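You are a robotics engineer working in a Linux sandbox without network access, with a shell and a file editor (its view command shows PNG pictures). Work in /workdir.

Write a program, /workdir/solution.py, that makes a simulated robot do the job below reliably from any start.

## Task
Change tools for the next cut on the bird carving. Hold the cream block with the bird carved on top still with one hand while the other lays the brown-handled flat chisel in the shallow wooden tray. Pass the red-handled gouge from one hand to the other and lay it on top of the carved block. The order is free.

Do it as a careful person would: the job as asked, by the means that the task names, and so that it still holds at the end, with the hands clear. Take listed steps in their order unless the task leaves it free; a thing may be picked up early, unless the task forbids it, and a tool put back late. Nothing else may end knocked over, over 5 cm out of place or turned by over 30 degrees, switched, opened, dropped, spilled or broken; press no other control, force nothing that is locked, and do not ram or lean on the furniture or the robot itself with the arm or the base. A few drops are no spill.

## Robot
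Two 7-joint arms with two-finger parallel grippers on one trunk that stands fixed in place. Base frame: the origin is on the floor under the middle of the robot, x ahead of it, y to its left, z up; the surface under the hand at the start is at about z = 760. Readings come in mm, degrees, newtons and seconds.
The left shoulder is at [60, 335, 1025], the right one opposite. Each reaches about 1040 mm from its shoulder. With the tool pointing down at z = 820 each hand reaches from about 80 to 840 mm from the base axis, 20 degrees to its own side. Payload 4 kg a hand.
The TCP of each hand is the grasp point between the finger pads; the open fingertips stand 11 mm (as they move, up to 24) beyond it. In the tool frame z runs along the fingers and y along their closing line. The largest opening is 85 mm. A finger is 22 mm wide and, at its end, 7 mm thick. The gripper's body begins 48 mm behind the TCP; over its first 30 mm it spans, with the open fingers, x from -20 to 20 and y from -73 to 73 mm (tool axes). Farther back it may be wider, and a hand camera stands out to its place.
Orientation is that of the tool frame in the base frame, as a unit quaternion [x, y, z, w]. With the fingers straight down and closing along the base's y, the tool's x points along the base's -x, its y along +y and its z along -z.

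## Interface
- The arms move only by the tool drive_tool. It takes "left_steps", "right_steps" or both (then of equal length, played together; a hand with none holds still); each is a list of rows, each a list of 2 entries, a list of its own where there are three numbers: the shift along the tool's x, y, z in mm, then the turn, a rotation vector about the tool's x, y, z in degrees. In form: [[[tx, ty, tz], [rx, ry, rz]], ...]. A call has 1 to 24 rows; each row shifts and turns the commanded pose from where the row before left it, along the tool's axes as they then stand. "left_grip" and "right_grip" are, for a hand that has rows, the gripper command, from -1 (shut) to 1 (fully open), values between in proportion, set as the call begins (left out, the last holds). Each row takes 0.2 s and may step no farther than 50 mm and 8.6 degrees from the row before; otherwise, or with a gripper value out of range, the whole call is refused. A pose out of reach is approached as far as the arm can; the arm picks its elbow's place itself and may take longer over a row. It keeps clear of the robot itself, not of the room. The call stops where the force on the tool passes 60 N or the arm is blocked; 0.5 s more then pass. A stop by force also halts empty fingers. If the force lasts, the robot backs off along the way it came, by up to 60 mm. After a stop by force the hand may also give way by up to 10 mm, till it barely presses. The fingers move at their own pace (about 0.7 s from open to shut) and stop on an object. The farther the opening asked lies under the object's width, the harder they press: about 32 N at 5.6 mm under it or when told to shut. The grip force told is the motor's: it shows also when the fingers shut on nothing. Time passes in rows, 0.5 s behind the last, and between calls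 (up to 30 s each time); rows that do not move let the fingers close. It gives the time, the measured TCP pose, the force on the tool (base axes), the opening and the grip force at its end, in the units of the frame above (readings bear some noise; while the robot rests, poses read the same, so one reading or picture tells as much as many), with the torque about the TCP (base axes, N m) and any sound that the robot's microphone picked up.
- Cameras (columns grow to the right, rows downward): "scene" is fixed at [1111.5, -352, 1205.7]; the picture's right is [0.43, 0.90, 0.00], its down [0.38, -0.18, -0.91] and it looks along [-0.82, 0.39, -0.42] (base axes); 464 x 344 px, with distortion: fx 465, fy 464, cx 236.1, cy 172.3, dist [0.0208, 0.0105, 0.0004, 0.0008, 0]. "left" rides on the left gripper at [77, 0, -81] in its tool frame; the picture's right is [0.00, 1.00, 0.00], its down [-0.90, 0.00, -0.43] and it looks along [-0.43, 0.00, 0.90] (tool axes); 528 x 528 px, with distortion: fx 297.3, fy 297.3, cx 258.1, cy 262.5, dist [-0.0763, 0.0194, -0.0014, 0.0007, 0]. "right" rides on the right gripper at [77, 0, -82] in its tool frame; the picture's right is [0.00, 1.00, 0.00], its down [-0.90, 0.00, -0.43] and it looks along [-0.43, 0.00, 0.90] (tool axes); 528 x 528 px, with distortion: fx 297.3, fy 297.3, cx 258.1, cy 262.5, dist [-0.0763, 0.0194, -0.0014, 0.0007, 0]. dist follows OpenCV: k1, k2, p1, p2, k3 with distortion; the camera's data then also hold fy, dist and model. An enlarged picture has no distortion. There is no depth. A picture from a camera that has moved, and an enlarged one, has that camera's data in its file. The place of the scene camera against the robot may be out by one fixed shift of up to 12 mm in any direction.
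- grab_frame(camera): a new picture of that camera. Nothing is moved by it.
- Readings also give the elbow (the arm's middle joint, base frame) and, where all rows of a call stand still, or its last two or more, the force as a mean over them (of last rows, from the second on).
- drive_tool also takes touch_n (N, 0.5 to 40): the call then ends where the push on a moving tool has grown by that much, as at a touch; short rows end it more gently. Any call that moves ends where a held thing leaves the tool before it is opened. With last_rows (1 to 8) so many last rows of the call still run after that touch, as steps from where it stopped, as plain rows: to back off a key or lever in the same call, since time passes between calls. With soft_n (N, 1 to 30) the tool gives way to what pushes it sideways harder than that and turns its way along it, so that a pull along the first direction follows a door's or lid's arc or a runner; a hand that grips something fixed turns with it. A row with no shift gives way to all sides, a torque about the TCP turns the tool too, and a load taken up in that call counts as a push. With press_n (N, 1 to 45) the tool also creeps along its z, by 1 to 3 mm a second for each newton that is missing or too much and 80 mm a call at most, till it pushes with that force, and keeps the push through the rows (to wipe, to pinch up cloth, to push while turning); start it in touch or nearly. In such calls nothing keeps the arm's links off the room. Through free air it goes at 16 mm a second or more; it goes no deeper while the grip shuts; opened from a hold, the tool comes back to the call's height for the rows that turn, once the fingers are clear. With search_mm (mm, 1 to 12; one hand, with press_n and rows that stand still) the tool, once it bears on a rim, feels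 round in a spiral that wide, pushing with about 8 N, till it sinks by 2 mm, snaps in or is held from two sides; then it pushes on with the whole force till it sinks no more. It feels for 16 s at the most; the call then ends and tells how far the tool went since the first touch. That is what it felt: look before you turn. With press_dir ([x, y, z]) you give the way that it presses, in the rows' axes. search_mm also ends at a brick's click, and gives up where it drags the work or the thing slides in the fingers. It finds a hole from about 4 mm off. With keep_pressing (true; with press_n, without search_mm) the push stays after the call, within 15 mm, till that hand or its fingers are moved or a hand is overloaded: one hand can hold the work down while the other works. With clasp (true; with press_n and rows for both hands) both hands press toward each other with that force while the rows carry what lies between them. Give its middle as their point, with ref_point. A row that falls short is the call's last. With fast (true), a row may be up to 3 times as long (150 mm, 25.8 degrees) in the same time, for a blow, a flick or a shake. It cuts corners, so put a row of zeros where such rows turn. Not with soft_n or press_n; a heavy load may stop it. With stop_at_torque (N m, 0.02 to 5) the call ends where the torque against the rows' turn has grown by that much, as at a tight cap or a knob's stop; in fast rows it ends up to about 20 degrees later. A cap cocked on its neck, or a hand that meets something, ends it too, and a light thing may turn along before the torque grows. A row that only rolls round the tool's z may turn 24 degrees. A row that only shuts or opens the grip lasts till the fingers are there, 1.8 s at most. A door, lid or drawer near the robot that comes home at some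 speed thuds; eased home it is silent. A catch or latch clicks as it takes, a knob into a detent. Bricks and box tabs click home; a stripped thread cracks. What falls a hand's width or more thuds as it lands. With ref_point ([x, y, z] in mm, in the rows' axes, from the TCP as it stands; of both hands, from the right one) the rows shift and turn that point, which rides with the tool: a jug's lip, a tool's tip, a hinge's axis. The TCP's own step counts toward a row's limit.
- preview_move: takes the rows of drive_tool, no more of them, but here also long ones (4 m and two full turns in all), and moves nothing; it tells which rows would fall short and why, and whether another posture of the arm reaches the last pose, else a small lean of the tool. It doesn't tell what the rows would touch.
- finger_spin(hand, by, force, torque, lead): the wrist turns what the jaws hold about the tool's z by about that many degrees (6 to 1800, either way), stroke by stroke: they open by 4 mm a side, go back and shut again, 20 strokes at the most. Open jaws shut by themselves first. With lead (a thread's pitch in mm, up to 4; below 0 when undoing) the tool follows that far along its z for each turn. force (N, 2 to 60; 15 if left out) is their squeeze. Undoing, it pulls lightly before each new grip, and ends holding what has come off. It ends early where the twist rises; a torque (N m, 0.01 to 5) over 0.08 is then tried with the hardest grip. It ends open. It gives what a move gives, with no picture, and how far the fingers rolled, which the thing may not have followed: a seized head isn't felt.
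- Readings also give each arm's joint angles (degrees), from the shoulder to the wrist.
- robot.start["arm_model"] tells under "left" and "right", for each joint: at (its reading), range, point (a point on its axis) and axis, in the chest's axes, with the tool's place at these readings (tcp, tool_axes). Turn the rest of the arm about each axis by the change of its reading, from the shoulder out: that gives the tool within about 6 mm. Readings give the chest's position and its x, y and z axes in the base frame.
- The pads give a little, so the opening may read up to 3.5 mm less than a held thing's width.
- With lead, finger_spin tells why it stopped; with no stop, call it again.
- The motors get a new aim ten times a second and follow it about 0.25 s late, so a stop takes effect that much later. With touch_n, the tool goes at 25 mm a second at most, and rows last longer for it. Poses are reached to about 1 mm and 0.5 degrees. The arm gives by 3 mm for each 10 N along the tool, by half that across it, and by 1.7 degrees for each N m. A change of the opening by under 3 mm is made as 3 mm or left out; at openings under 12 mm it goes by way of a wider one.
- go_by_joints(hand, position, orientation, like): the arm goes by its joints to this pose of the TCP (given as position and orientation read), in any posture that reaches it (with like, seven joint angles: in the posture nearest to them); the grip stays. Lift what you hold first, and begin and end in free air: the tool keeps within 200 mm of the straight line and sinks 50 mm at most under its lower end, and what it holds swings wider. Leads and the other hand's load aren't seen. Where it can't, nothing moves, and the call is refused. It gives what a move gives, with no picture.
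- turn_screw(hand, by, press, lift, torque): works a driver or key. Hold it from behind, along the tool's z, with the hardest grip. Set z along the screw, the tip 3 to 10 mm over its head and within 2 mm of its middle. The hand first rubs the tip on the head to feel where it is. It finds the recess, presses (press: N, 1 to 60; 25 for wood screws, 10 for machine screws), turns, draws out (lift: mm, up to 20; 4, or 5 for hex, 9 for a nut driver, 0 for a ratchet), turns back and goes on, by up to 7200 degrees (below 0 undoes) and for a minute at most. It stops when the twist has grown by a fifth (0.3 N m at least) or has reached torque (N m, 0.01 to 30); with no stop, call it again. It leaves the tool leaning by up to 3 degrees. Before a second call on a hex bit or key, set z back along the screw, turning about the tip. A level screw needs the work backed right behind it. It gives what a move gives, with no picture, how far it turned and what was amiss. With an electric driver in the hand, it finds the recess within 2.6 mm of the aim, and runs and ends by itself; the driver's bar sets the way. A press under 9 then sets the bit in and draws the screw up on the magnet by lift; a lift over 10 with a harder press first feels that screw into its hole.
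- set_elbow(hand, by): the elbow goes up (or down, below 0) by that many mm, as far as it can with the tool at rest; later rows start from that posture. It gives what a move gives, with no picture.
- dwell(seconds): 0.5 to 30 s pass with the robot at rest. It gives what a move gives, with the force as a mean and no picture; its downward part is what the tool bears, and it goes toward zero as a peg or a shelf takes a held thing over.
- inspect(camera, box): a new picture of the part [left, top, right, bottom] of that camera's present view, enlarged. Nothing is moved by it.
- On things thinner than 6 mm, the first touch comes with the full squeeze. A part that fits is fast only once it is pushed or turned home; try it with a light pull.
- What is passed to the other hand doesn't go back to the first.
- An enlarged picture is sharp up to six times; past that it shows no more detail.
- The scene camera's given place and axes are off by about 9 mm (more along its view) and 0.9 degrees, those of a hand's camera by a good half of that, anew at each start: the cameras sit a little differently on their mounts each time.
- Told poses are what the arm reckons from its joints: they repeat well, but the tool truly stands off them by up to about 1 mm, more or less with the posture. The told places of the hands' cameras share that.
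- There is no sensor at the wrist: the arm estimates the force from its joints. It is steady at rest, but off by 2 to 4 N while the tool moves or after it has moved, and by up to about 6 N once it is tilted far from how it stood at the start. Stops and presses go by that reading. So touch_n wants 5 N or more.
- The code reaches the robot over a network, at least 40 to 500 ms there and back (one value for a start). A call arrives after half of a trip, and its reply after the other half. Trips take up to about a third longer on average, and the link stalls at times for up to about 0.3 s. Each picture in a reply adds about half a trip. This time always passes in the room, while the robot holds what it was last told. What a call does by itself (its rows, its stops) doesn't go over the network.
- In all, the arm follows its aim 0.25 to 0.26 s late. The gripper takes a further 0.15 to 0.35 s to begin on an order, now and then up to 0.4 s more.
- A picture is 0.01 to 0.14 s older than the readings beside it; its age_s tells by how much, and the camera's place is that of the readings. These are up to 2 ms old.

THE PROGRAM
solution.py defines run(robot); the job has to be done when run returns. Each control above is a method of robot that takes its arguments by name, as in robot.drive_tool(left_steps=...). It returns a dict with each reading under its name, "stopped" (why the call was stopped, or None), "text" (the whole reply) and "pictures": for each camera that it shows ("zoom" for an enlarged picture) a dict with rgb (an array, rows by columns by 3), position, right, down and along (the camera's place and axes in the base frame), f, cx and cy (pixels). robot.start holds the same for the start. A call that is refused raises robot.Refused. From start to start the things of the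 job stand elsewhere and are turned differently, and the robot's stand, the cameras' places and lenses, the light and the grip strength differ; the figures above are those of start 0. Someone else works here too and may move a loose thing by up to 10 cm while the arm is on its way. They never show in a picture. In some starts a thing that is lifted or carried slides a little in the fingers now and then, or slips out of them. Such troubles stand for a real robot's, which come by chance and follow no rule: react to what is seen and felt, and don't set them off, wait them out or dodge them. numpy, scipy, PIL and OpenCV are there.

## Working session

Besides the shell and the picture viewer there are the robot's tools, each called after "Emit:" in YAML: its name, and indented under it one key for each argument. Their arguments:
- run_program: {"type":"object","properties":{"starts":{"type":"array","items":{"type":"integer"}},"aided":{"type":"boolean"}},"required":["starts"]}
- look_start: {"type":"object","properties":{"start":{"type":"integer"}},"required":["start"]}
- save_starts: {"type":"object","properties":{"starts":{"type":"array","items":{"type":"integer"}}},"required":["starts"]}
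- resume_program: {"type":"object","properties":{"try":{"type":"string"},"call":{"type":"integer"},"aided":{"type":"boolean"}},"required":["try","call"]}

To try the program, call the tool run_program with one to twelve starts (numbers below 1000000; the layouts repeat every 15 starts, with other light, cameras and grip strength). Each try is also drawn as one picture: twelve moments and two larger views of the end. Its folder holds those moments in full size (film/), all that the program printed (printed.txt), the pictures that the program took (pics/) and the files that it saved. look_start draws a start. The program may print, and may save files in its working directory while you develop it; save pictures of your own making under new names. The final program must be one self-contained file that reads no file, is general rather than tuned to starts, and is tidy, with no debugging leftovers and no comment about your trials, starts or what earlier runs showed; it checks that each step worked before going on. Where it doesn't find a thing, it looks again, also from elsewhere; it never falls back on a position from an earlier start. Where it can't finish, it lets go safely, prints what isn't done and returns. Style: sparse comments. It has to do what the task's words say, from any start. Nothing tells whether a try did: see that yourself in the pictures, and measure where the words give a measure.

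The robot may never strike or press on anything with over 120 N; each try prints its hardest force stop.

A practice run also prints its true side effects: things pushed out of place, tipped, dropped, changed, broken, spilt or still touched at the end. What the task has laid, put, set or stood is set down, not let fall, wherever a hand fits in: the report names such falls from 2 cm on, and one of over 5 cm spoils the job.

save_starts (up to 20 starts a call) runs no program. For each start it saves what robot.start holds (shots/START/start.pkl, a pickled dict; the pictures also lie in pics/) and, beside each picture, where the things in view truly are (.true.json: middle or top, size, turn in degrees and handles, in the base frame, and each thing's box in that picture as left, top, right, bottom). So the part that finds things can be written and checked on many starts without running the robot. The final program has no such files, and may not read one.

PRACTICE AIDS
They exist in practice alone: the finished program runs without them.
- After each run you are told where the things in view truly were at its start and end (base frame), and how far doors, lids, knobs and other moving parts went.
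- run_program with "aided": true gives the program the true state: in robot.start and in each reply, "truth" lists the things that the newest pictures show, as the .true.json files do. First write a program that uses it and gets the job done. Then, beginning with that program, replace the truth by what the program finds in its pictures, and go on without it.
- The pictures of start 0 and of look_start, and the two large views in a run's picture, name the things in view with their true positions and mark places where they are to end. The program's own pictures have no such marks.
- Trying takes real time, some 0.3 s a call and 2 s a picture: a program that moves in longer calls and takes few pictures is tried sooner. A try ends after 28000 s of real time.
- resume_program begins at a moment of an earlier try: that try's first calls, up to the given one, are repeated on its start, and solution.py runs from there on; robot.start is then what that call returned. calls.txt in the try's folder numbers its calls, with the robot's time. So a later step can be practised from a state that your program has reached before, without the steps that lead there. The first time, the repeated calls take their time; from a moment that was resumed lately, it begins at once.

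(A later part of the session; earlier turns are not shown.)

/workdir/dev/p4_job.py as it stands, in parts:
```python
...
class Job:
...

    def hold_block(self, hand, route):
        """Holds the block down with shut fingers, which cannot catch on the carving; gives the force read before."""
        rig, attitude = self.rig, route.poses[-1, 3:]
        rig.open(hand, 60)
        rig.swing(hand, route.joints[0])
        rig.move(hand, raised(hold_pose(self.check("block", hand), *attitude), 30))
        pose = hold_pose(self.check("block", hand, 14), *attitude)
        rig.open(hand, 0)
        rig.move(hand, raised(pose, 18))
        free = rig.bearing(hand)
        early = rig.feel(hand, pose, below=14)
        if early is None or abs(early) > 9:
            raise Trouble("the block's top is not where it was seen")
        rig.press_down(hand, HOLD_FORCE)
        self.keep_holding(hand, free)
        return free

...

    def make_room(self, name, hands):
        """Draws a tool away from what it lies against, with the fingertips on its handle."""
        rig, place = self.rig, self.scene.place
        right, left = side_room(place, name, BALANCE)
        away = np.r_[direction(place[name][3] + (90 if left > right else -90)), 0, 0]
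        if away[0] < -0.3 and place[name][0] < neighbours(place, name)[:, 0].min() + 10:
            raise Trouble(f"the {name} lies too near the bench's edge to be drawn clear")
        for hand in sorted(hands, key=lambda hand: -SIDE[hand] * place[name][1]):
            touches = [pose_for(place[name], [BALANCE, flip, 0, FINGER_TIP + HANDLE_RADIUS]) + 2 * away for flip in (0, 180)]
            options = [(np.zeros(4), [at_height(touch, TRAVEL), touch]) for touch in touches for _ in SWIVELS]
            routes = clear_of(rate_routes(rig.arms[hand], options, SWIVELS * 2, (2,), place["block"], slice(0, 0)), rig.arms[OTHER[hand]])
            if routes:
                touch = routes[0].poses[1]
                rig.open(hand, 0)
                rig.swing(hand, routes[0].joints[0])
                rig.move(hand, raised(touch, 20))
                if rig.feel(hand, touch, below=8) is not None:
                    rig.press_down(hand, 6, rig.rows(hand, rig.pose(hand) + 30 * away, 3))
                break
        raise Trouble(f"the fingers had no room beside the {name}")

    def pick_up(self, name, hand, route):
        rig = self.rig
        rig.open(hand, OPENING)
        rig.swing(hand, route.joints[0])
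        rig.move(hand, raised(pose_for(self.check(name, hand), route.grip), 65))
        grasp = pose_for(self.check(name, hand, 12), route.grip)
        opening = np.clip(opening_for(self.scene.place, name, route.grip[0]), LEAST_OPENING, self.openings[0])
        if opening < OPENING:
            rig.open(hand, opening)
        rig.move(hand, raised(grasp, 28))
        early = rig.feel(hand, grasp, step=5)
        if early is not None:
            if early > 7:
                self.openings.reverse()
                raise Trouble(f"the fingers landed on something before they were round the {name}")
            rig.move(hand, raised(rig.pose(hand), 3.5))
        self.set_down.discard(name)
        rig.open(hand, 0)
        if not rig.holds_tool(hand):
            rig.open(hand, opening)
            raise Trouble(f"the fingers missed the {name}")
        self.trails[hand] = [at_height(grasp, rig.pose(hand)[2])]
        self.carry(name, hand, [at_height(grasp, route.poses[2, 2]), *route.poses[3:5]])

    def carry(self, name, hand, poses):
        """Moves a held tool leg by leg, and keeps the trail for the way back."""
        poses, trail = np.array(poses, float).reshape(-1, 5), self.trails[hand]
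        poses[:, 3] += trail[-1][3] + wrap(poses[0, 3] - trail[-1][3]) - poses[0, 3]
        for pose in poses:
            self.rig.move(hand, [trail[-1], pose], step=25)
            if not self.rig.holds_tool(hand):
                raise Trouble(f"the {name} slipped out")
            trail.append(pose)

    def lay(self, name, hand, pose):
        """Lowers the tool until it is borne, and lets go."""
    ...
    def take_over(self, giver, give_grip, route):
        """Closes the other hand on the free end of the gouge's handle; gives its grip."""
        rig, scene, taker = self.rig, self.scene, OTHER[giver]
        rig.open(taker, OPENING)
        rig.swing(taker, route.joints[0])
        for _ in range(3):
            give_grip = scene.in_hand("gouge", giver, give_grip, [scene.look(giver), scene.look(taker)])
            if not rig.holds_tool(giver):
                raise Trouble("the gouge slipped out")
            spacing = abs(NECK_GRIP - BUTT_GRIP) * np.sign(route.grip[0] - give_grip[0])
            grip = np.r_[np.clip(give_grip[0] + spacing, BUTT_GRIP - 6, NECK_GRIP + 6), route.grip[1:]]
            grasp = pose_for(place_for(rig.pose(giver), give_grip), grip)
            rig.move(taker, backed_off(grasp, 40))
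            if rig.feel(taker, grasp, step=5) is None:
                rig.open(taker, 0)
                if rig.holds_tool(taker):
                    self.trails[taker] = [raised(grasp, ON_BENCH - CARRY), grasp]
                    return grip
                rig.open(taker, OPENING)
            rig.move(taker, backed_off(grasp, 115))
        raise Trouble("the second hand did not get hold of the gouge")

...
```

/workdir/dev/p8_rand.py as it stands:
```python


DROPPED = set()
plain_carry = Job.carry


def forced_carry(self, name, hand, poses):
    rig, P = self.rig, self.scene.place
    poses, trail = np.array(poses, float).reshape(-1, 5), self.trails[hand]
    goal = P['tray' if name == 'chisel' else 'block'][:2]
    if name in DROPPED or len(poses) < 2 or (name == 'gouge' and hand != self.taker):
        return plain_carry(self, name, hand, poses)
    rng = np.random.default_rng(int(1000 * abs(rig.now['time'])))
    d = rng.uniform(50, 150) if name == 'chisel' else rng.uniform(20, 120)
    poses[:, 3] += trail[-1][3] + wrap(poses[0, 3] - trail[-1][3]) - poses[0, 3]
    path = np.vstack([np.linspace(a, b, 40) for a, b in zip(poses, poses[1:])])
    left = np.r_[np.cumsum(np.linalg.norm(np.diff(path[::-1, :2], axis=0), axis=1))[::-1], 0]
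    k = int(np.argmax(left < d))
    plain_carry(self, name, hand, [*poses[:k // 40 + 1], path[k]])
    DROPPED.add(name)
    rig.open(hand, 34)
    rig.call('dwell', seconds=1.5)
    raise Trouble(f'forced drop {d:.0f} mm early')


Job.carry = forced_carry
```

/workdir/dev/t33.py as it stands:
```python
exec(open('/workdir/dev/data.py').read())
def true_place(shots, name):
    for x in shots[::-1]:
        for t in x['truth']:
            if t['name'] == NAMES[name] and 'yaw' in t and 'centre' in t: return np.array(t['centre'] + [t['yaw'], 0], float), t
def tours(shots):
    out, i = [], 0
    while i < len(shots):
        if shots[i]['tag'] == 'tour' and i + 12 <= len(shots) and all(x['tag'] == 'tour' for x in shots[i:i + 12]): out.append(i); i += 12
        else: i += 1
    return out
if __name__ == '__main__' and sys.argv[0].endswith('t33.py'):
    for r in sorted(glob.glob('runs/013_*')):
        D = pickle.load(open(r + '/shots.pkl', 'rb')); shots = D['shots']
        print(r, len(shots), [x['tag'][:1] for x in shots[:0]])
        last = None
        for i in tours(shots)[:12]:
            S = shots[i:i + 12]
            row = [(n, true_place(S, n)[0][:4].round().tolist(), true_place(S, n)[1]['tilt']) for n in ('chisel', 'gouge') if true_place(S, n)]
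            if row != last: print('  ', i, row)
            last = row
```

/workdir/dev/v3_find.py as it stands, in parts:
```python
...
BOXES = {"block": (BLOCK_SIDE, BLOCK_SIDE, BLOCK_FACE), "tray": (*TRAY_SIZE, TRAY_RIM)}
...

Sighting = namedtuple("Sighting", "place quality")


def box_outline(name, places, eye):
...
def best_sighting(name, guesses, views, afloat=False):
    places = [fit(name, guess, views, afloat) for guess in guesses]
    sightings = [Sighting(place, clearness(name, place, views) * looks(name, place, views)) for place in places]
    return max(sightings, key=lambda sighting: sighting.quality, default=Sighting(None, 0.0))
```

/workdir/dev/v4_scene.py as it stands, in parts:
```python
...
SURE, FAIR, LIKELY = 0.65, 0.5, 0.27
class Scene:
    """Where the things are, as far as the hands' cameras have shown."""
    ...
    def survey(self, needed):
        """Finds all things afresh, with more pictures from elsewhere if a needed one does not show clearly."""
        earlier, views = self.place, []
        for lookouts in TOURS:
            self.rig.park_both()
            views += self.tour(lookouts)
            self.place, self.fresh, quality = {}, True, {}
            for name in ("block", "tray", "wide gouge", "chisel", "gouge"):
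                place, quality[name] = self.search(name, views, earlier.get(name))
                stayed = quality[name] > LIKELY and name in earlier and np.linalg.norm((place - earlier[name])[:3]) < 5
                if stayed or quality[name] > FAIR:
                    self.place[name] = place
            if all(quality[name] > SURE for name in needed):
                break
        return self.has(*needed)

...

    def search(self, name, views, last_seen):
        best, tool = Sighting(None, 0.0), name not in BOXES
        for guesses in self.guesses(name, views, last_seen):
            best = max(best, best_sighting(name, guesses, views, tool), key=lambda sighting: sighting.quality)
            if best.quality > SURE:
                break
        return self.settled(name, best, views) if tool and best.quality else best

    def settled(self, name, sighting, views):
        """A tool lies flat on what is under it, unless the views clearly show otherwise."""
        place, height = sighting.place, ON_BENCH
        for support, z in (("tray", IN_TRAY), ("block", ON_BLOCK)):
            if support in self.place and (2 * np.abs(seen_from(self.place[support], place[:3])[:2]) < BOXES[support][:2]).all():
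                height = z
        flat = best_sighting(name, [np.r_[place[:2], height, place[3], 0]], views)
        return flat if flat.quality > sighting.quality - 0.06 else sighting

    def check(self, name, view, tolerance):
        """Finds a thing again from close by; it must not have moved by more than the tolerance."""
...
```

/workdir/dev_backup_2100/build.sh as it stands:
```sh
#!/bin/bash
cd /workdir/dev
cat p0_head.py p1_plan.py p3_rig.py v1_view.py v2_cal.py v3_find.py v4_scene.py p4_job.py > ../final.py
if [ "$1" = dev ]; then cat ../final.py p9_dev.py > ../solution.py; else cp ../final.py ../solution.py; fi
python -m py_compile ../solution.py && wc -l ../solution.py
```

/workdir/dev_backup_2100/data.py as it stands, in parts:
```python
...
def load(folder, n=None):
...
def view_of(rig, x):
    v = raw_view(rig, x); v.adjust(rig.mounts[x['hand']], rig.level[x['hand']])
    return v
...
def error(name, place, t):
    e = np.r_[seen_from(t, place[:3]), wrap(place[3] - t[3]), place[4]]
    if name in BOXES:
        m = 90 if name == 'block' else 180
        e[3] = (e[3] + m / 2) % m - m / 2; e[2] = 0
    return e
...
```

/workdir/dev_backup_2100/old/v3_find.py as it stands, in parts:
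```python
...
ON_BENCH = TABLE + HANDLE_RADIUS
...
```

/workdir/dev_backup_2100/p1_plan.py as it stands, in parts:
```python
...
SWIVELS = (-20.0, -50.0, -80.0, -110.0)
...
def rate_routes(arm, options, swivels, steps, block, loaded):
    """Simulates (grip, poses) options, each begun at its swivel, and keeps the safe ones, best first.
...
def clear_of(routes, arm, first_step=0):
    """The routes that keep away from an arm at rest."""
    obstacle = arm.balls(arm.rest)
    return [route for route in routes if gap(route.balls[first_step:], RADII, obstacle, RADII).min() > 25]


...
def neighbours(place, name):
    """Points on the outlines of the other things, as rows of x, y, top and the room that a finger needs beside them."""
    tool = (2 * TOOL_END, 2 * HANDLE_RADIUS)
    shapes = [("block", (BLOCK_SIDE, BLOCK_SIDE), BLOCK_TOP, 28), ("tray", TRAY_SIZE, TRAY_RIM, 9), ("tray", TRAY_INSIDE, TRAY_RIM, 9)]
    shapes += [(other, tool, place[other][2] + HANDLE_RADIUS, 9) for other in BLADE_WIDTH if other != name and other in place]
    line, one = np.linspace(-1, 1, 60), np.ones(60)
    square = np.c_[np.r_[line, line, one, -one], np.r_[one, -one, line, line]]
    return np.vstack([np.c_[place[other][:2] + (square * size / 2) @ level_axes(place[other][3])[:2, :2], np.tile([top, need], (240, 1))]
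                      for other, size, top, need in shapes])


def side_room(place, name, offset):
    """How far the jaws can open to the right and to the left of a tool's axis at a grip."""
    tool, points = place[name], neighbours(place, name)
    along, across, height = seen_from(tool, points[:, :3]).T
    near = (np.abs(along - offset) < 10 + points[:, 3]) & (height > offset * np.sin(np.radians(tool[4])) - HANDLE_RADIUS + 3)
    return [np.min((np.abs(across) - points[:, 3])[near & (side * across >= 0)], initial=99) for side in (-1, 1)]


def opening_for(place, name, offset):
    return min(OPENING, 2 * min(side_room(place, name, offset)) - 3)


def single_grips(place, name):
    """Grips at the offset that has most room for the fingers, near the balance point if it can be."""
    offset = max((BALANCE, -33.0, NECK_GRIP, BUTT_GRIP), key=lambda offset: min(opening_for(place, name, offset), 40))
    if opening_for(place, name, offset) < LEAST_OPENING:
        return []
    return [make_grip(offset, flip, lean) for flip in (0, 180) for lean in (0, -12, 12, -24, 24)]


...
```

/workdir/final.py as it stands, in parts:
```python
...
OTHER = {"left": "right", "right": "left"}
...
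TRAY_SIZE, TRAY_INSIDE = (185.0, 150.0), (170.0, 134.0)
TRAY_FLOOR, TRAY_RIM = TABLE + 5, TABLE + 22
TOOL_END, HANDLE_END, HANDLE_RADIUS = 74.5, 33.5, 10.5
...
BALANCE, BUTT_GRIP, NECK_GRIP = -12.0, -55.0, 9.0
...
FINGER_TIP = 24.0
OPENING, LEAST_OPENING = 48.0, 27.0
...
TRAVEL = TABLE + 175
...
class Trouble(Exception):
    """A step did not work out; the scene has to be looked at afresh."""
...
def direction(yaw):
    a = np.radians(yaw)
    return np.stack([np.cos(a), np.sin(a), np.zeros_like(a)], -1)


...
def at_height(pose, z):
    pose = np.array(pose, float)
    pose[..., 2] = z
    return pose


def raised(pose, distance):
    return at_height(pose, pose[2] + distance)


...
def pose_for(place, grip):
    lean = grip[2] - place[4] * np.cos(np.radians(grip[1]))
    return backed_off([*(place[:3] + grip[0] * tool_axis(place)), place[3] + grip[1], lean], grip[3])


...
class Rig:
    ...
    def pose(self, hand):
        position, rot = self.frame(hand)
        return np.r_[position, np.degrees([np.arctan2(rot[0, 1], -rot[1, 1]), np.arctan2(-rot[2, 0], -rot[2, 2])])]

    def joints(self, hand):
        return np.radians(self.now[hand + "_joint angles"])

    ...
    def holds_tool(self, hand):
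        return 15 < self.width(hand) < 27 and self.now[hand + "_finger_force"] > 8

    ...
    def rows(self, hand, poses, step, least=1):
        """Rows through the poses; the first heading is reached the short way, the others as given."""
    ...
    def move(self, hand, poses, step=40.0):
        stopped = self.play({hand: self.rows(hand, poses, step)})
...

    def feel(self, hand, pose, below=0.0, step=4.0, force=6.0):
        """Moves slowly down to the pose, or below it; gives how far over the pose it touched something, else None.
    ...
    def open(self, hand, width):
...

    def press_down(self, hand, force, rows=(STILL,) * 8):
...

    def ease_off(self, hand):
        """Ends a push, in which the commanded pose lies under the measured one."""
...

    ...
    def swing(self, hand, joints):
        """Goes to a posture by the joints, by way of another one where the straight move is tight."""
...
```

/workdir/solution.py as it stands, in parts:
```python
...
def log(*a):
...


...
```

View /workdir/my/a.png

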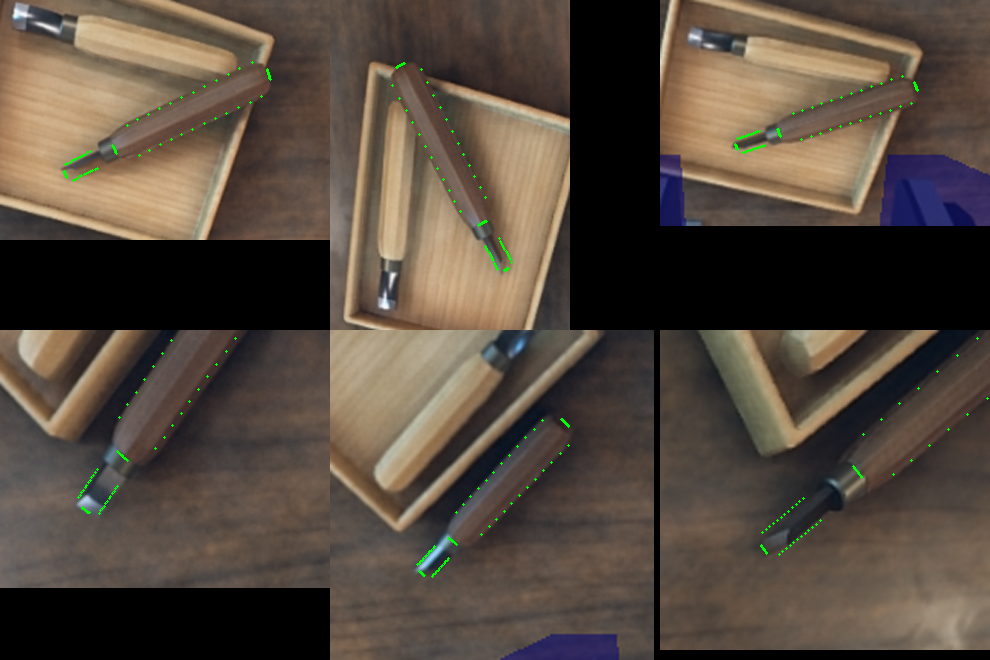

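```bash
cd /workdir; python - <<'E'
def sub(f, a, b):
    s = open(f).read(); assert s.count(a) == 1, (f, a, s.count(a)); open(f, 'w').write(s.replace(a, b))
def between(f, a, b, new):
    s = open(f).read(); i, j = s.index(a), s.index(b); open(f, 'w').write(s[:i] + new + s[j:])
S, J, P = 'dev/v4_scene.py', 'dev/p4_job.py', 'dev/p1_plan.py'
sub(S, '''                stayed = quality[name] > LIKELY and name in earlier and np.linalg.norm((place - earlier[name])[:3]) < 5
                if stayed or quality[name] > FAIR:
''', '''                if place is not None:
''')
between(S, '    def search(', '    def settled(', '''    def search(self, name, views, last_seen):
        """The best sighting of a thing that is good enough; near where it was last, a poorer one will do."""
        def belief(sighting):
            near = last_seen is not None and np.linalg.norm((sighting.place - last_seen)[:2]) < 170
            return sighting.quality + 0.15 * near

        found, tool = [], name not in BOXES
        for guesses in self.guesses(name, views, last_seen):
            found += [best_sighting(name, [guess], views, tool) for guess in guesses]
            if any(sighting.quality > SURE for sighting in found):
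                break
        best = max((sighting for sighting in found if belief(sighting) > FAIR), key=belief, default=UNSEEN)
        return self.settled(name, best, views) if tool and best.quality else best

''')
sub('dev/v3_find.py', '''Sighting = namedtuple("Sighting", "place quality")
''', '''Sighting = namedtuple("Sighting", "place quality")
UNSEEN = Sighting(None, 0.0)
''')
sub('dev/v3_find.py', 'default=Sighting(None, 0.0))', 'default=UNSEEN)')
sub(P, '''("tray", TRAY_SIZE, TRAY_RIM, 9), ("tray", TRAY_INSIDE, TRAY_RIM, 9)]''', '''("tray", TRAY_SIZE, TRAY_RIM, 14), ("tray", TRAY_INSIDE, TRAY_RIM, 14)]''')
sub(P, '''place[other][2] + HANDLE_RADIUS, 9)''', '''place[other][2] + HANDLE_RADIUS, 12)''')
sub(P, '''def single_grips(''', '''def touch_routes(arm, block, tool):
    """Routes from above down onto a tool's handle."""
    grips = [np.array([BALANCE, flip, 0, FINGER_TIP + HANDLE_RADIUS]) for flip in (0, 180) for _ in SWIVELS]
    options = [(grip, [at_height(pose_for(tool, grip), TRAVEL), pose_for(tool, grip)]) for grip in grips]
    return rate_routes(arm, options, SWIVELS * 2, (2,), block, slice(0, 0))


def single_grips(''')
between(J, '    def make_room(', '    def pick_up(', '''    def make_room(self, name, hands):
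        """Rolls a tool away from what it lies against, stroke by stroke, with the fingertips on its handle."""
        rig, place = self.rig, self.scene.place
        options = [(hand, route) for hand in hands
                   for route in clear_of(touch_routes(rig.arms[hand], place["block"], place[name]), rig.arms[OTHER[hand]])]
        if not options:
            raise Trouble(f"no hand gets at the {name}")
        hand, route = max(options, key=lambda option: option[1].score)
        rig.swing(hand, route.joints[0])
        for _ in range(6):
            rig.open(hand, OPENING)
            rig.move(hand, raised(pose_for(place[name], route.grip), 55))
            tool = self.check(name, hand, 40)
            right, left = side_room(place, name, BALANCE)
            away = np.r_[direction(tool[3] + (90 if left > right else -90)), 0, 0]
            toward_edge = away[0] < -0.3 and tool[0] < neighbours(place, name)[:, 0].min() + 10
            if opening_for(place, name, BALANCE) > LEAST_OPENING + 6 or toward_edge:
                break
            touch = pose_for(tool, route.grip) + 2 * away
            rig.open(hand, 0)
            rig.move(hand, raised(touch, 20))
            if rig.feel(hand, touch, below=8) is not None:
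                rig.press_down(hand, 6, rig.rows(hand, rig.pose(hand) + 30 * away, 3))
            rig.ease_off(hand)
        raise Trouble(f"the fingers had no room beside the {name}")

''')
sub(J, '''        for pose in poses:
            self.rig.move(hand, [trail[-1], pose], step=25)
            if not self.rig.holds_tool(hand):
                raise Trouble(f"the {name} slipped out")
            trail.append(pose)
''', '''        for pose in poses:
            try:
                self.rig.move(hand, [trail[-1], pose], step=25)
            finally:
                self.check_held(name, hand)
            trail.append(pose)
''')
sub(J, '''        if not rig.holds_tool(hand):
            raise Trouble(f"the {name} slipped out")
        if early''', '''        self.check_held(name, hand)
        if early''')
sub(J, '''            if not rig.holds_tool(giver):
                raise Trouble("the gouge slipped out")
''', '''            self.check_held("gouge", giver)
''')
sub(J, '''    def hold_block(''', '''    def check_held(self, name, hand):
        """A tool that has left the hand is to be looked for under it."""
        if not self.rig.holds_tool(hand):
            self.scene.place[name] = np.r_[self.rig.pose(hand)[:2], ON_BENCH, self.scene.place[name][3], 0]
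            raise Trouble(f"the {name} slipped out")

    def hold_block(''')
sub('dev/p8_rand.py', '''    raise Trouble(f'forced drop {d:.0f} mm early')''', '''    print(f'forced drop {d:.0f} mm early')
    self.check_held(name, hand)''')
E
cat > dev/t40.py <<'E'
exec(open('/workdir/dev/t33.py').read())
for r, name, ks in (('runs/016_start47', 'chisel', (1, 3)),):
    rig, shots = load(r)
    for k in ks:
      for n in (12, 24):
        n0 = tours(shots)[k]; S = shots[n0:n0 + n]; views = [view_of(rig, x) for x in S]
        p, t = true_place(S, name)
        sc = Scene(rig); sc.place = {k: at_height(true_place(shots[:12], k)[0], BOXES[k][2]) for k in ('block', 'tray')}
        f = sc.search(name, views, np.r_[p[:2] + [15, 10], ON_BENCH, -25, 0])
        print(r, n0, n, 'q %.2f' % f.quality, f.place is not None and error(name, f.place, p), flush=True)
E
python dev/t40.py; grep 'search gouge\|feel.*width 0' runs/016_start52/log.txt | tail -18 | cut -c1-110
```

```text
runs/016_start47 16 12 q 0.45 [-3.8 -0.6 -6.5 -0.6  0. ]
runs/016_start47 16 24 q 0.45 [-3.1 -1.  -6.5 -1.2  0. ]
runs/016_start47 40 12 q 0.48 [-3.9 -0.7 -6.5 -1.   0. ]
runs/016_start47 40 24 q 0.49 [-1.6  0.1  0.1  0.  -9.9]
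search gouge q 0.91 [333.4 118.3 770.5 113.2   0. ] err [ 1.  -0.9 -0.5  0.2  0. ] (0.4s)
search gouge q 0.90 [333.4 118.3 770.5 113.2   0. ] err [ 1.  -0.9 -0.5  0.2  0. ] (0.7s)
search gouge q 0.80 [683.5 -95.8 770.5  70.8   0. ] err [ 1.3 -0.1 -0.5 -0.2  0. ] (9.1s)
feel right early 0.3 at [ 676.9 -107.2  805.3 -109.2    0. ] aim [ 677.7 -106.5  805.   250.8    0. ] width 0.
search gouge q 0.82 [678.2 -94.6 770.5  71.6   0. ] err [ 0.8 -1.  -0.5 -0.4  0. ] (0.4s)
feel right early 1.4 at [ 673.6 -105.7  806.4 -108.6   -0.1] aim [ 672.5 -105.3  805.   251.6    0. ] width 0.
search gouge q 0.81 [682.7 -95.  770.5  73.6   0. ] err [ 1.1 -0.4 -0.5 -0.4  0. ] (0.4s)
feel right early 0.1 at [ 677.5 -105.3  805.1 -106.6    0.1] aim [ 677.4 -106.   805.   253.6    0. ] width 0.
search gouge q 0.85 [679.  -93.4 770.5  77.2   0. ] err [ 0.8 -0.8 -0.5 -0.8  0. ] (0.4s)
feel right early 0.9 at [ 675.2 -104.5  805.9 -102.8   -0.2] aim [ 674.4 -104.6  805.   257.2    0. ] width 0.
search gouge q 0.86 [686.7 -95.4 770.5  68.8   0. ] err [ 0.9 -0.5 -0.5 -1.2  0. ] (0.4s)
feel right early 0.0 at [ 680.5 -105.   805.  -111.3   -0.1] aim [ 680.5 -105.8  805.   248.8    0. ] width 0.
search gouge q 0.87 [683.  -93.9 770.5  70.8   0. ] err [ 1.   0.4 -0.5 -0.2  0. ] (0.4s)
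feel right early 0.0 at [ 677.7 -104.6  805.  -109.4   -0.2] aim [ 677.2 -104.6  805.   250.8    0. ] width 0.
search gouge q 0.85 [674.9 -91.3 770.5  72.    0. ] err [ 0.7  0.3 -0.5  1.   0. ] (0.5s)
feel right early -0.2 at [ 669.8 -102.9  804.8 -108.2   -0.2] aim [ 669.3 -102.   805.   252.     0. ] width 0
search gouge q 0.78 [670.3 -89.2 770.5  72.    0. ] err [ 0.8 -0.1 -0.5  0.   0. ] (0.4s)
search gouge q 0.89 [ 737.6 -157.3  832.5 -309.5    0. ] err [1.1 1.4 0.5 0.5 0. ] (0.4s)
```

```bash
cd /workdir; python - <<'E'
def between(f, a, b, new):
    s = open(f).read(); i, j = s.index(a), s.index(b); open(f, 'w').write(s[:i] + new + s[j:])
J, P = 'dev/p4_job.py', 'dev/p1_plan.py'
between(P, 'def touch_routes(', 'def single_grips(', '''def touch_routes(arm, block, tool, flip):
    """Routes from above down onto a tool's handle."""
    grip = np.array([BALANCE, flip, 0, FINGER_TIP + HANDLE_RADIUS])
    touch = pose_for(tool, grip)
    return rate_routes(arm, [(grip, [at_height(touch, TRAVEL), touch])] * len(SWIVELS), SWIVELS, (2,), block, slice(0, 0))


''')
between(J, '    def make_room(', '    def pick_up(', '''    def make_room(self, name, hands):
        """Rolls a tool away from what it lies against, a facet at a time, with the fingertips on its handle."""
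        rig, place = self.rig, self.scene.place
        side = roomier_side(place, name)
        options = [(hand, route) for flip in (side, 0, 180) for hand in hands for route in
                   clear_of(touch_routes(rig.arms[hand], place["block"], place[name], flip), rig.arms[OTHER[hand]])]
        if not options:
            raise Trouble(f"no hand gets at the {name}")
        hand, route = options[0]
        rig.swing(hand, route.joints[0])
        for _ in range(6):
            rig.open(hand, OPENING)
            rig.move(hand, raised(pose_for(place[name], route.grip), 55))
            tool = self.check(name, hand, 40)
            away = np.r_[direction(tool[3] + side), 0, 0]
            toward_edge = away[0] < -0.3 and tool[0] < neighbours(place, name)[:, 0].min() + 10
            if opening_for(place, name, BALANCE) > LEAST_OPENING + 6 or roomier_side(place, name) != side or toward_edge:
                break
            touch = pose_for(tool, route.grip) + 3 * away
            rig.open(hand, 0)
            rig.move(hand, raised(touch, 20))
            if rig.feel(hand, touch, below=8) is not None:
                rig.press_down(hand, 6, rig.rows(hand, rig.pose(hand) + 18 * away, 2))
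            rig.ease_off(hand)
        raise Trouble(f"the fingers had no room beside the {name}")

''')
between(P, 'def opening_for(', 'def touch_routes(', '''def roomier_side(place, name):
    right, left = side_room(place, name, BALANCE)
    return 90 if left > right else -90


def opening_for(place, name, offset):
    return min(OPENING, 2 * min(side_room(place, name, offset)) - 3)


''')
E
dev/build.sh dev; cat dev/p8_rand.py >> solution.py; python -m py_compile solution.py
cat > dev/brief.py <<'E'
import sys, glob
for r in sorted(glob.glob(sys.argv[1])):
    L = open(r + '/log.txt').read().splitlines()
    print(r, L[-1], '| early', [l.split()[3] for l in L if l.startswith('feel') and 'None' not in l])
E
```

```text
1479 ../solution.py
```

Emit:
run_program:
  starts: [46,47,48,52]
  aided: true

```text
start 46: the program ran to its end; ended at 673 s after 251 calls; force stops 0; side effects: none; picture: runs/017_start46/film.png
truly, at the start (base frame, mm): carved bird block middle [659.0, -128.0, 791.0], turned -124.0 degrees; flat chisel middle [559.0, 71.0, 771.0], turned -25.0 degrees; tool tray top [327.0, -93.0, 765.0], turned 74.0 degrees; narrow gouge middle [349.0, 336.0, 771.0], turned 43.0 degrees; sanding block middle [565.0, 385.0, 775.0], turned -10.0 degrees; rubber carving mat middle [580.0, -285.0, 761.0], turned -87.0 degrees; wood chip middle [640.0, 70.0, 761.0], turned -90.0 degrees; wide gouge middle [370.0, -105.0, 776.0], turned 76.0 degrees; wood chip middle [647.0, 43.0, 761.0], turned -90.0 degrees; wood chip middle [630.0, 26.0, 761.0], turned -91.0 degrees; tool tray middle [327.0, -93.0, 771.0], turned 74.0 degrees; eraser middle [730.0, -330.0, 766.0], turned -70.0 degrees; source knob middle [682.0, -489.0, 822.0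], turned to 0.0 degrees (shut 0.0, open 70.0); control key middle [765.0, 362.0, 776.0], slid to -0.0 (shut 0.0, open 3.0); function key middle [777.0, 342.0, 776.0], slid to -0.0 (shut 0.0, open 3.0); alt key middle [790.0, 322.0, 776.0], slid to -0.0 (shut 0.0, open 3.0)
truly, at the end (base frame, mm): carved bird block middle [659.0, -128.0, 791.0], turned -124.0 degrees; flat chisel middle [313.0, -86.0, 776.0], turned 74.0 degrees; tool tray top [327.0, -93.0, 765.0], turned 74.0 degrees; narrow gouge middle [660.0, -127.0, 832.0], turned 11.0 degrees; sanding block middle [565.0, 385.0, 775.0], turned -10.0 degrees; art brush middle [525.0, -500.0, 765.0], turned -87.0 degrees; rubber carving mat middle [580.0, -285.0, 761.0], turned -87.0 degrees; amplifier power switch middle [679.0, -439.0, 823.0], turned to -22.0 degrees (shut -22.0, open 22.0); source knob middle [682.0, -489.0, 822.0], turned to 0.0 degrees (shut 0.0, open 70.0); volume knob middle [685.0, -545.0, 822.0], turned to 0.0 degrees (shut 0.0, open 270.0); wide gouge middle [370.0, -105.0, 776.0], turned 76.0 degrees; amplifier middle [700.0, -500.0, 787.0], turned -90.0 degrees; tool tray middle [327.0, -93.0, 771.0], turned 74.0 degrees; speaker plug middle [727.0, -553.0, 826.0], turned -90.0 degrees; eraser middle [730.0, -330.0, 766.0], turned -70.0 degrees; control key middle [765.0, 362.0, 776.0], slid to -0.0 (shut 0.0, open 3.0)
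truly, parts that move: source knob turns from 0 (shut) to 70 (open) degrees: 0 at the start, 0 to 0 on the way, 0 at the end; control key slides from 0 (shut) to 3 (open) mm: -0 at the start, -0 to -0 on the way, -0 at the end; function key slides from 0 (shut) to 3 (open) mm: -0 at the start, -0 to -0 on the way, -0 at the end; alt key slides from 0 (shut) to 3 (open) mm: -0 at the start, -0 to -0 on the way, -0 at the end; volume knob turns from 0 (shut) to 270 (open) degrees: 0 at the start, 0 to 0 on the way, 0 at the end; space bar slides from 0 (shut) to 3 (open) mm: -0 at the start, -0 to -0 on the way, -0 at the end; letter z key slides from 0 (shut) to 3 (open) mm: -0 at the start, -0 to -0 on the way, -0 at the end; letter x key slides from 0 (shut) to 3 (open) mm: -0 at the start, -0 to -0 on the way, -0 at the end
forced drop 100 mm early
With the chisel: the chisel slipped out.
With the gouge: the gouge slipped out.
forced drop 27 mm early
With the gouge: the gouge slipped out.
Not done: the chisel has not been laid in the tray.

start 47: the program ran to its end; ended at 532 s after 245 calls; force stops 0; side effects: none; picture: runs/017_start47/film.png
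truly, at the start (base frame, mm): carved bird block middle [816.0, -87.0, 791.0], turned 152.0 degrees; flat chisel middle [659.0, 21.0, 771.0], turned -25.0 degrees; tool tray top [486.0, -200.0, 765.0], turned -104.0 degrees; narrow gouge middle [458.0, 124.0, 771.0], turned 134.0 degrees; wide gouge middle [442.0, -189.0, 776.0], turned -102.0 degrees; tool tray middle [486.0, -200.0, 771.0], turned -104.0 degrees; sanding block middle [665.0, 335.0, 775.0], turned -10.0 degrees; rubber carving mat middle [680.0, -335.0, 761.0], turned -87.0 degrees
truly, at the end (base frame, mm): carved bird block middle [817.0, -88.0, 791.0], turned 152.0 degrees; flat chisel middle [502.0, -207.0, 776.0], turned -104.0 degrees; tool tray top [486.0, -200.0, 765.0], turned -104.0 degrees; narrow gouge middle [817.0, -88.0, 832.0], turned 17.0 degrees; wide gouge middle [442.0, -189.0, 776.0], turned -102.0 degrees; tool tray middle [486.0, -200.0, 771.0], turned -104.0 degrees; sanding block middle [665.0, 335.0, 775.0], turned -10.0 degrees; rubber carving mat middle [680.0, -335.0, 761.0], turned -87.0 degrees; art brush middle [625.0, -550.0, 765.0], turned -87.0 degrees; amplifier power switch middle [779.0, -489.0, 823.0], turned to -22.0 degrees (shut -22.0, open 22.0)
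truly, parts that move: control key slides from 0 (shut) to 3 (open) mm: -0 at the start, -0 to -0 on the way, -0 at the end; function key slides from 0 (shut) to 3 (open) mm: -0 at the start, -0 to -0 on the way, -0 at the end; alt key slides from 0 (shut) to 3 (open) mm: -0 at the start, -0 to -0 on the way, -0 at the end; shift key slides from 0 (shut) to 3 (open) mm: -0 at the start, -0 to -0 on the way, -0 at the end; letter z key slides from 0 (shut) to 3 (open) mm: -0 at the start, -0 to -0 on the way, -0 at the end; letter x key slides from 0 (shut) to 3 (open) mm: -0 at the start, -0 to -0 on the way, -0 at the end; amplifier power switch turns from -22 (shut) to 22 (open) degrees: -22 at the start, -22 to -22 on the way, -22 at the end; source knob turns from 0 (shut) to 70 (open) degrees: 0 at the start, 0 to 0 on the way, 0 at the end
forced drop 58 mm early
With the chisel: the chisel slipped out.
With the chisel: the chisel slipped out.
forced drop 26 mm early
With the gouge: the gouge slipped out.

start 48: the program ran to its end; ended at 776 s after 325 calls; force stops 0; side effects: none; picture: runs/017_start48/film.png
truly, at the start (base frame, mm): carved bird block middle [597.0, 204.0, 791.0], turned -93.0 degrees; flat chisel middle [559.0, 71.0, 771.0], turned -25.0 degrees; tool tray top [330.0, 8.0, 765.0], turned 130.0 degrees; narrow gouge middle [413.0, 203.0, 771.0], turned -150.0 degrees; rubber carving mat middle [580.0, -285.0, 761.0], turned -87.0 degrees; wood chip middle [630.0, 26.0, 761.0], turned -91.0 degrees; wood chip middle [647.0, 43.0, 761.0], turned -90.0 degrees; wood chip middle [648.0, 52.0, 761.0], turned -90.0 degrees; wood chip middle [640.0, 70.0, 761.0], turned -90.0 degrees; wide gouge middle [365.0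, 37.0, 776.0], turned 132.0 degrees; sanding block middle [565.0, 385.0, 775.0], turned -10.0 degrees; tool tray middle [330.0, 8.0, 771.0], turned 130.0 degrees; pencil middle [786.0, -221.0, 764.0], turned -87.0 degrees; eraser middle [730.0, -330.0, 766.0], turned -70.0 degrees; pencil middle [815.0, -220.0, 764.0], turned -92.0 degrees; amplifier power switch middle [679.0, -439.0, 823.0], turned to -22.0 degrees (shut -22.0, open 22.0)
truly, at the end (base frame, mm): carved bird block middle [597.0, 204.0, 791.0], turned -93.0 degrees; flat chisel middle [316.0, -4.0, 776.0], turned -50.0 degrees; narrow gouge middle [597.0, 212.0, 832.0], turned 88.0 degrees; sanding block middle [565.0, 385.0, 775.0], turned -10.0 degrees; art brush middle [525.0, -500.0, 765.0], turned -87.0 degrees; rubber carving mat middle [580.0, -285.0, 761.0], turned -87.0 degrees; amplifier power switch middle [679.0, -439.0, 823.0], turned to -22.0 degrees (shut -22.0, open 22.0); source knob middle [682.0, -489.0, 822.0], turned to 0.0 degrees (shut 0.0, open 70.0); volume knob middle [685.0, -545.0, 822.0], turned to 0.0 degrees (shut 0.0, open 270.0); amplifier middle [700.0, -500.0, 787.0], turned -90.0 degrees; speaker plug middle [727.0, -553.0, 826.0], turned -90.0 degrees; eraser middle [730.0, -330.0, 766.0], turned -70.0 degrees; wide gouge middle [365.0, 37.0, 776.0], turned 132.0 degrees
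truly, parts that move: amplifier power switch turns from -22 (shut) to 22 (open) degrees: -22 at the start, -22 to -22 on the way, -22 at the end; control key slides from 0 (shut) to 3 (open) mm: -0 at the start, -0 to -0 on the way, -0 at the end; function key slides from 0 (shut) to 3 (open) mm: -0 at the start, -0 to -0 on the way, -0 at the end; shift key slides from 0 (shut) to 3 (open) mm: -0 at the start, -0 to -0 on the way, -0 at the end; alt key slides from 0 (shut) to 3 (open) mm: -0 at the start, -0 to -0 on the way, -0 at the end; space bar slides from 0 (shut) to 3 (open) mm: -0 at the start, -0 to -0 on the way, -0 at the end; letter z key slides from 0 (shut) to 3 (open) mm: -0 at the start, -0 to -0 on the way, -0 at the end; letter x key slides from 0 (shut) to 3 (open) mm: -0 at the start, -0 to -0 on the way, -0 at the end
forced drop 133 mm early
With the chisel: the chisel slipped out.
With the chisel: the fingers had no room beside the chisel.
With the gouge: the gouge slipped out.
forced drop 60 mm early
With the gouge: the gouge slipped out.
With the gouge: the gouge slipped out.

start 52: the program ran to its end; ended at 395 s after 202 calls; force stops 0; side effects: none; picture: runs/017_start52/film.png
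truly, at the start (base frame, mm): carved bird block middle [740.0, -157.0, 791.0], turned -129.0 degrees; flat chisel middle [609.0, 21.0, 771.0], turned -25.0 degrees; tool tray top [424.0, -311.0, 765.0], turned 158.0 degrees; narrow gouge middle [333.0, 117.0, 771.0], turned 113.0 degrees; wood chip middle [690.0, 20.0, 761.0], turned -90.0 degrees; wide gouge middle [441.0, -269.0, 776.0], turned 160.0 degrees; tool tray middle [424.0, -311.0, 771.0], turned 158.0 degrees; sanding block middle [615.0, 335.0, 775.0], turned -10.0 degrees; rubber carving mat middle [630.0, -335.0, 761.0], turned -87.0 degrees; wood chip middle [865.0, 10.0, 761.0], turned -90.0 degrees; art brush middle [575.0, -550.0, 765.0], turned -87.0 degrees; space bar middle [879.0, 211.0, 776.0], slid to -0.0 (shut 0.0, open 3.0)
truly, at the end (base frame, mm): carved bird block middle [740.0, -157.0, 791.0], turned -129.0 degrees; flat chisel middle [417.0, -326.0, 776.0], turned -22.0 degrees; tool tray top [424.0, -311.0, 765.0], turned 158.0 degrees; narrow gouge middle [742.0, -155.0, 832.0], turned -174.0 degrees; tool tray middle [424.0, -311.0, 771.0], turned 158.0 degrees; wide gouge middle [441.0, -269.0, 776.0], turned 160.0 degrees; sanding block middle [615.0, 335.0, 775.0], turned -10.0 degrees; rubber carving mat middle [630.0, -335.0, 761.0], turned -87.0 degrees; art brush middle [575.0, -550.0, 765.0], turned -87.0 degrees; amplifier power switch middle [729.0, -489.0, 823.0], turned to -22.0 degrees (shut -22.0, open 22.0); source knob middle [732.0, -539.0, 822.0], turned to 0.0 degrees (shut 0.0, open 70.0); volume knob middle [735.0, -595.0, 822.0], turned to 0.0 degrees (shut 0.0, open 270.0)
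truly, parts that move: space bar slides from 0 (shut) to 3 (open) mm: -0 at the start, -0 to -0 on the way, -0 at the end; volume knob turns from 0 (shut) to 270 (open) degrees: 0 at the start, 0 to 0 on the way, 0 at the end; control key slides from 0 (shut) to 3 (open) mm: -0 at the start, -0 to -0 on the way, -0 at the end; function key slides from 0 (shut) to 3 (open) mm: -0 at the start, -0 to -0 on the way, -0 at the end; alt key slides from 0 (shut) to 3 (open) mm: -0 at the start, -0 to -0 on the way, -0 at the end; shift key slides from 0 (shut) to 3 (open) mm: -0 at the start, -0 to -0 on the way, -0 at the end; letter z key slides from 0 (shut) to 3 (open) mm: -0 at the start, -0 to -0 on the way, -0 at the end; letter x key slides from 0 (shut) to 3 (open) mm: -0 at the start, -0 to -0 on the way, -0 at the end
forced drop 147 mm early
With the chisel: the chisel slipped out.
forced drop 105 mm early
With the gouge: the gouge slipped out.
```

```bash
cd /workdir; grep 'search chisel\|^tour\|feel' runs/017_start46/log.txt | cut -c1-135 | tail -32; echo; grep 'check chisel\|feel.*width 0' runs/017_start48/log.txt | cut -c1-110 | sed -n '4,16p'
```

```text
tour t 29.3 shots 12 (1.3s)
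search chisel q 0.81 [556.8  71.1 770.5 335.    0. ] err [-2.  -0.8 -0.5  0.   0. ] (9.6s)
feel right early -0.4 at [ 658.8 -123.9  847.2  -99.8   11.9] aim [ 659.  -123.5  847.6  260.    12. ] width 0.0 (0.0s)
feel left early None at [546.4  77.3 785.4 154.8  -0.1] aim [546.6  76.5 785.5 515.    0. ] width 48.5 (0.0s)
tour t 162.4 shots 28 (0.3s)
search chisel q 0.66 [352.1  13.6 785.5  30.6 -18. ] err [ -0.1  -0.4  -0.5   0.6 -18. ] (11.6s)
feel right early -0.5 at [ 663.9 -122.7  847.1   39.7  -12.2] aim [ 663.  -123.5  847.6   40.   -12. ] width 0.0 (0.0s)
feel left early None at [327.    0.3 809.4  28.9  18. ] aim [326.7   0.2 810.   28.6  18. ] width 47.9 (0.0s)
feel left early 1.5 at [ 300.1 -119.2  792.    74.4   -0.1] aim [ 300.6 -118.5  790.5   74.2    0. ] width 22.4 (0.0s)
tour t 288.1 shots 45 (0.3s)
search chisel q 0.49 [311.4 -84.6 775.5  75.4   0. ] err [ 0.9  1.9 -0.5  1.4  0. ] (39.4s)
tour t 340.8 shots 57 (0.4s)
search chisel q 0.61 [311.3 -84.8 775.5  75.4   0. ] err [ 0.6  2.  -0.5  1.4  0. ] (91.9s)
feel left early None at [360.  345.8 787.1  43.   17.9] aim [359.9 345.2 787.4  43.   18. ] width 47.9 (0.0s)
tour t 440.4 shots 71 (0.3s)
search chisel q 0.52 [311.  -84.5 775.5  75.    0. ] err [ 0.9  2.4 -0.5  1.   0. ] (40.0s)
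feel left early None at [343.3 357.4 787.7  51.   18. ] aim [343.1 356.9 787.4  51.2  18. ] width 47.9 (0.0s)
feel right early None at [ 427.8  169.1  830.1 -150.2   24.2] aim [427.6 170.  829.9 209.8  24.1] width 47.9 (0.0s)
tour t 572.0 shots 87 (0.3s)
search chisel q 0.63 [312.3 -86.7 784.2  73.6 -11. ] err [ -0.9   0.5   8.2  -0.4 -11. ] (38.5s)
feel right early None at [573.  -22.6 785.5   3.6   0.2] aim [573.2 -22.8 785.5   3.4   0. ] width 47.9 (0.0s)
feel right early 0.3 at [ 647.1 -129.1  847.8   10.9   -0.1] aim [ 647.5 -128.8  847.5   10.8    0. ] width 21.1 (0.0s)
tour t 671.6 shots 102 (0.3s)
search chisel q 0.63 [312.7 -86.8 786.2  74.  -13. ] err [ -0.9   0.   10.2   0.  -13. ] (38.8s)

check chisel q 0.80 [443.   34.5 770.5 323.8   0. ] err [ 1.7 -0.6 -0.5  0.8  0. ] shot 28 (0.0s)
feel left early 0.8 at [435.5  44.3 805.8  53.7  -0. ] aim [435.1  44.  805.  413.8   0. ] width 0.0 (0.0s)
check chisel q 0.76 [448.9  42.  770.5 323.4   0. ] err [ 1.1 -1.7 -0.5  0.4  0. ] shot 29 (0.0s)
feel left early 0.6 at [441.1  51.8 805.6  53.2   0.1] aim [441.1  51.5 805.  413.4   0. ] width 0.0 (0.0s)
check chisel q 0.59 [459.2  53.1 770.5 321.6   0. ] err [ 1.3 -1.4 -0.5 -1.4  0. ] shot 30 (1.3s)
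feel left early 0.2 at [598.1 202.8 846.2  -0.1   0.1] aim [598.5 203.5 846.    0.    0. ] width 0.0 (0.0s)
check chisel q 0.48 [459.3  54.9 770.5 324.4   0. ] err [ 0.3  0.1 -0.5  1.4  0. ] shot 45 (1.3s)
check chisel q 0.48 [459.3  54.9 770.5 324.    0. ] err [ 0.3  0.1 -0.5  1.   0. ] shot 46 (1.3s)
```

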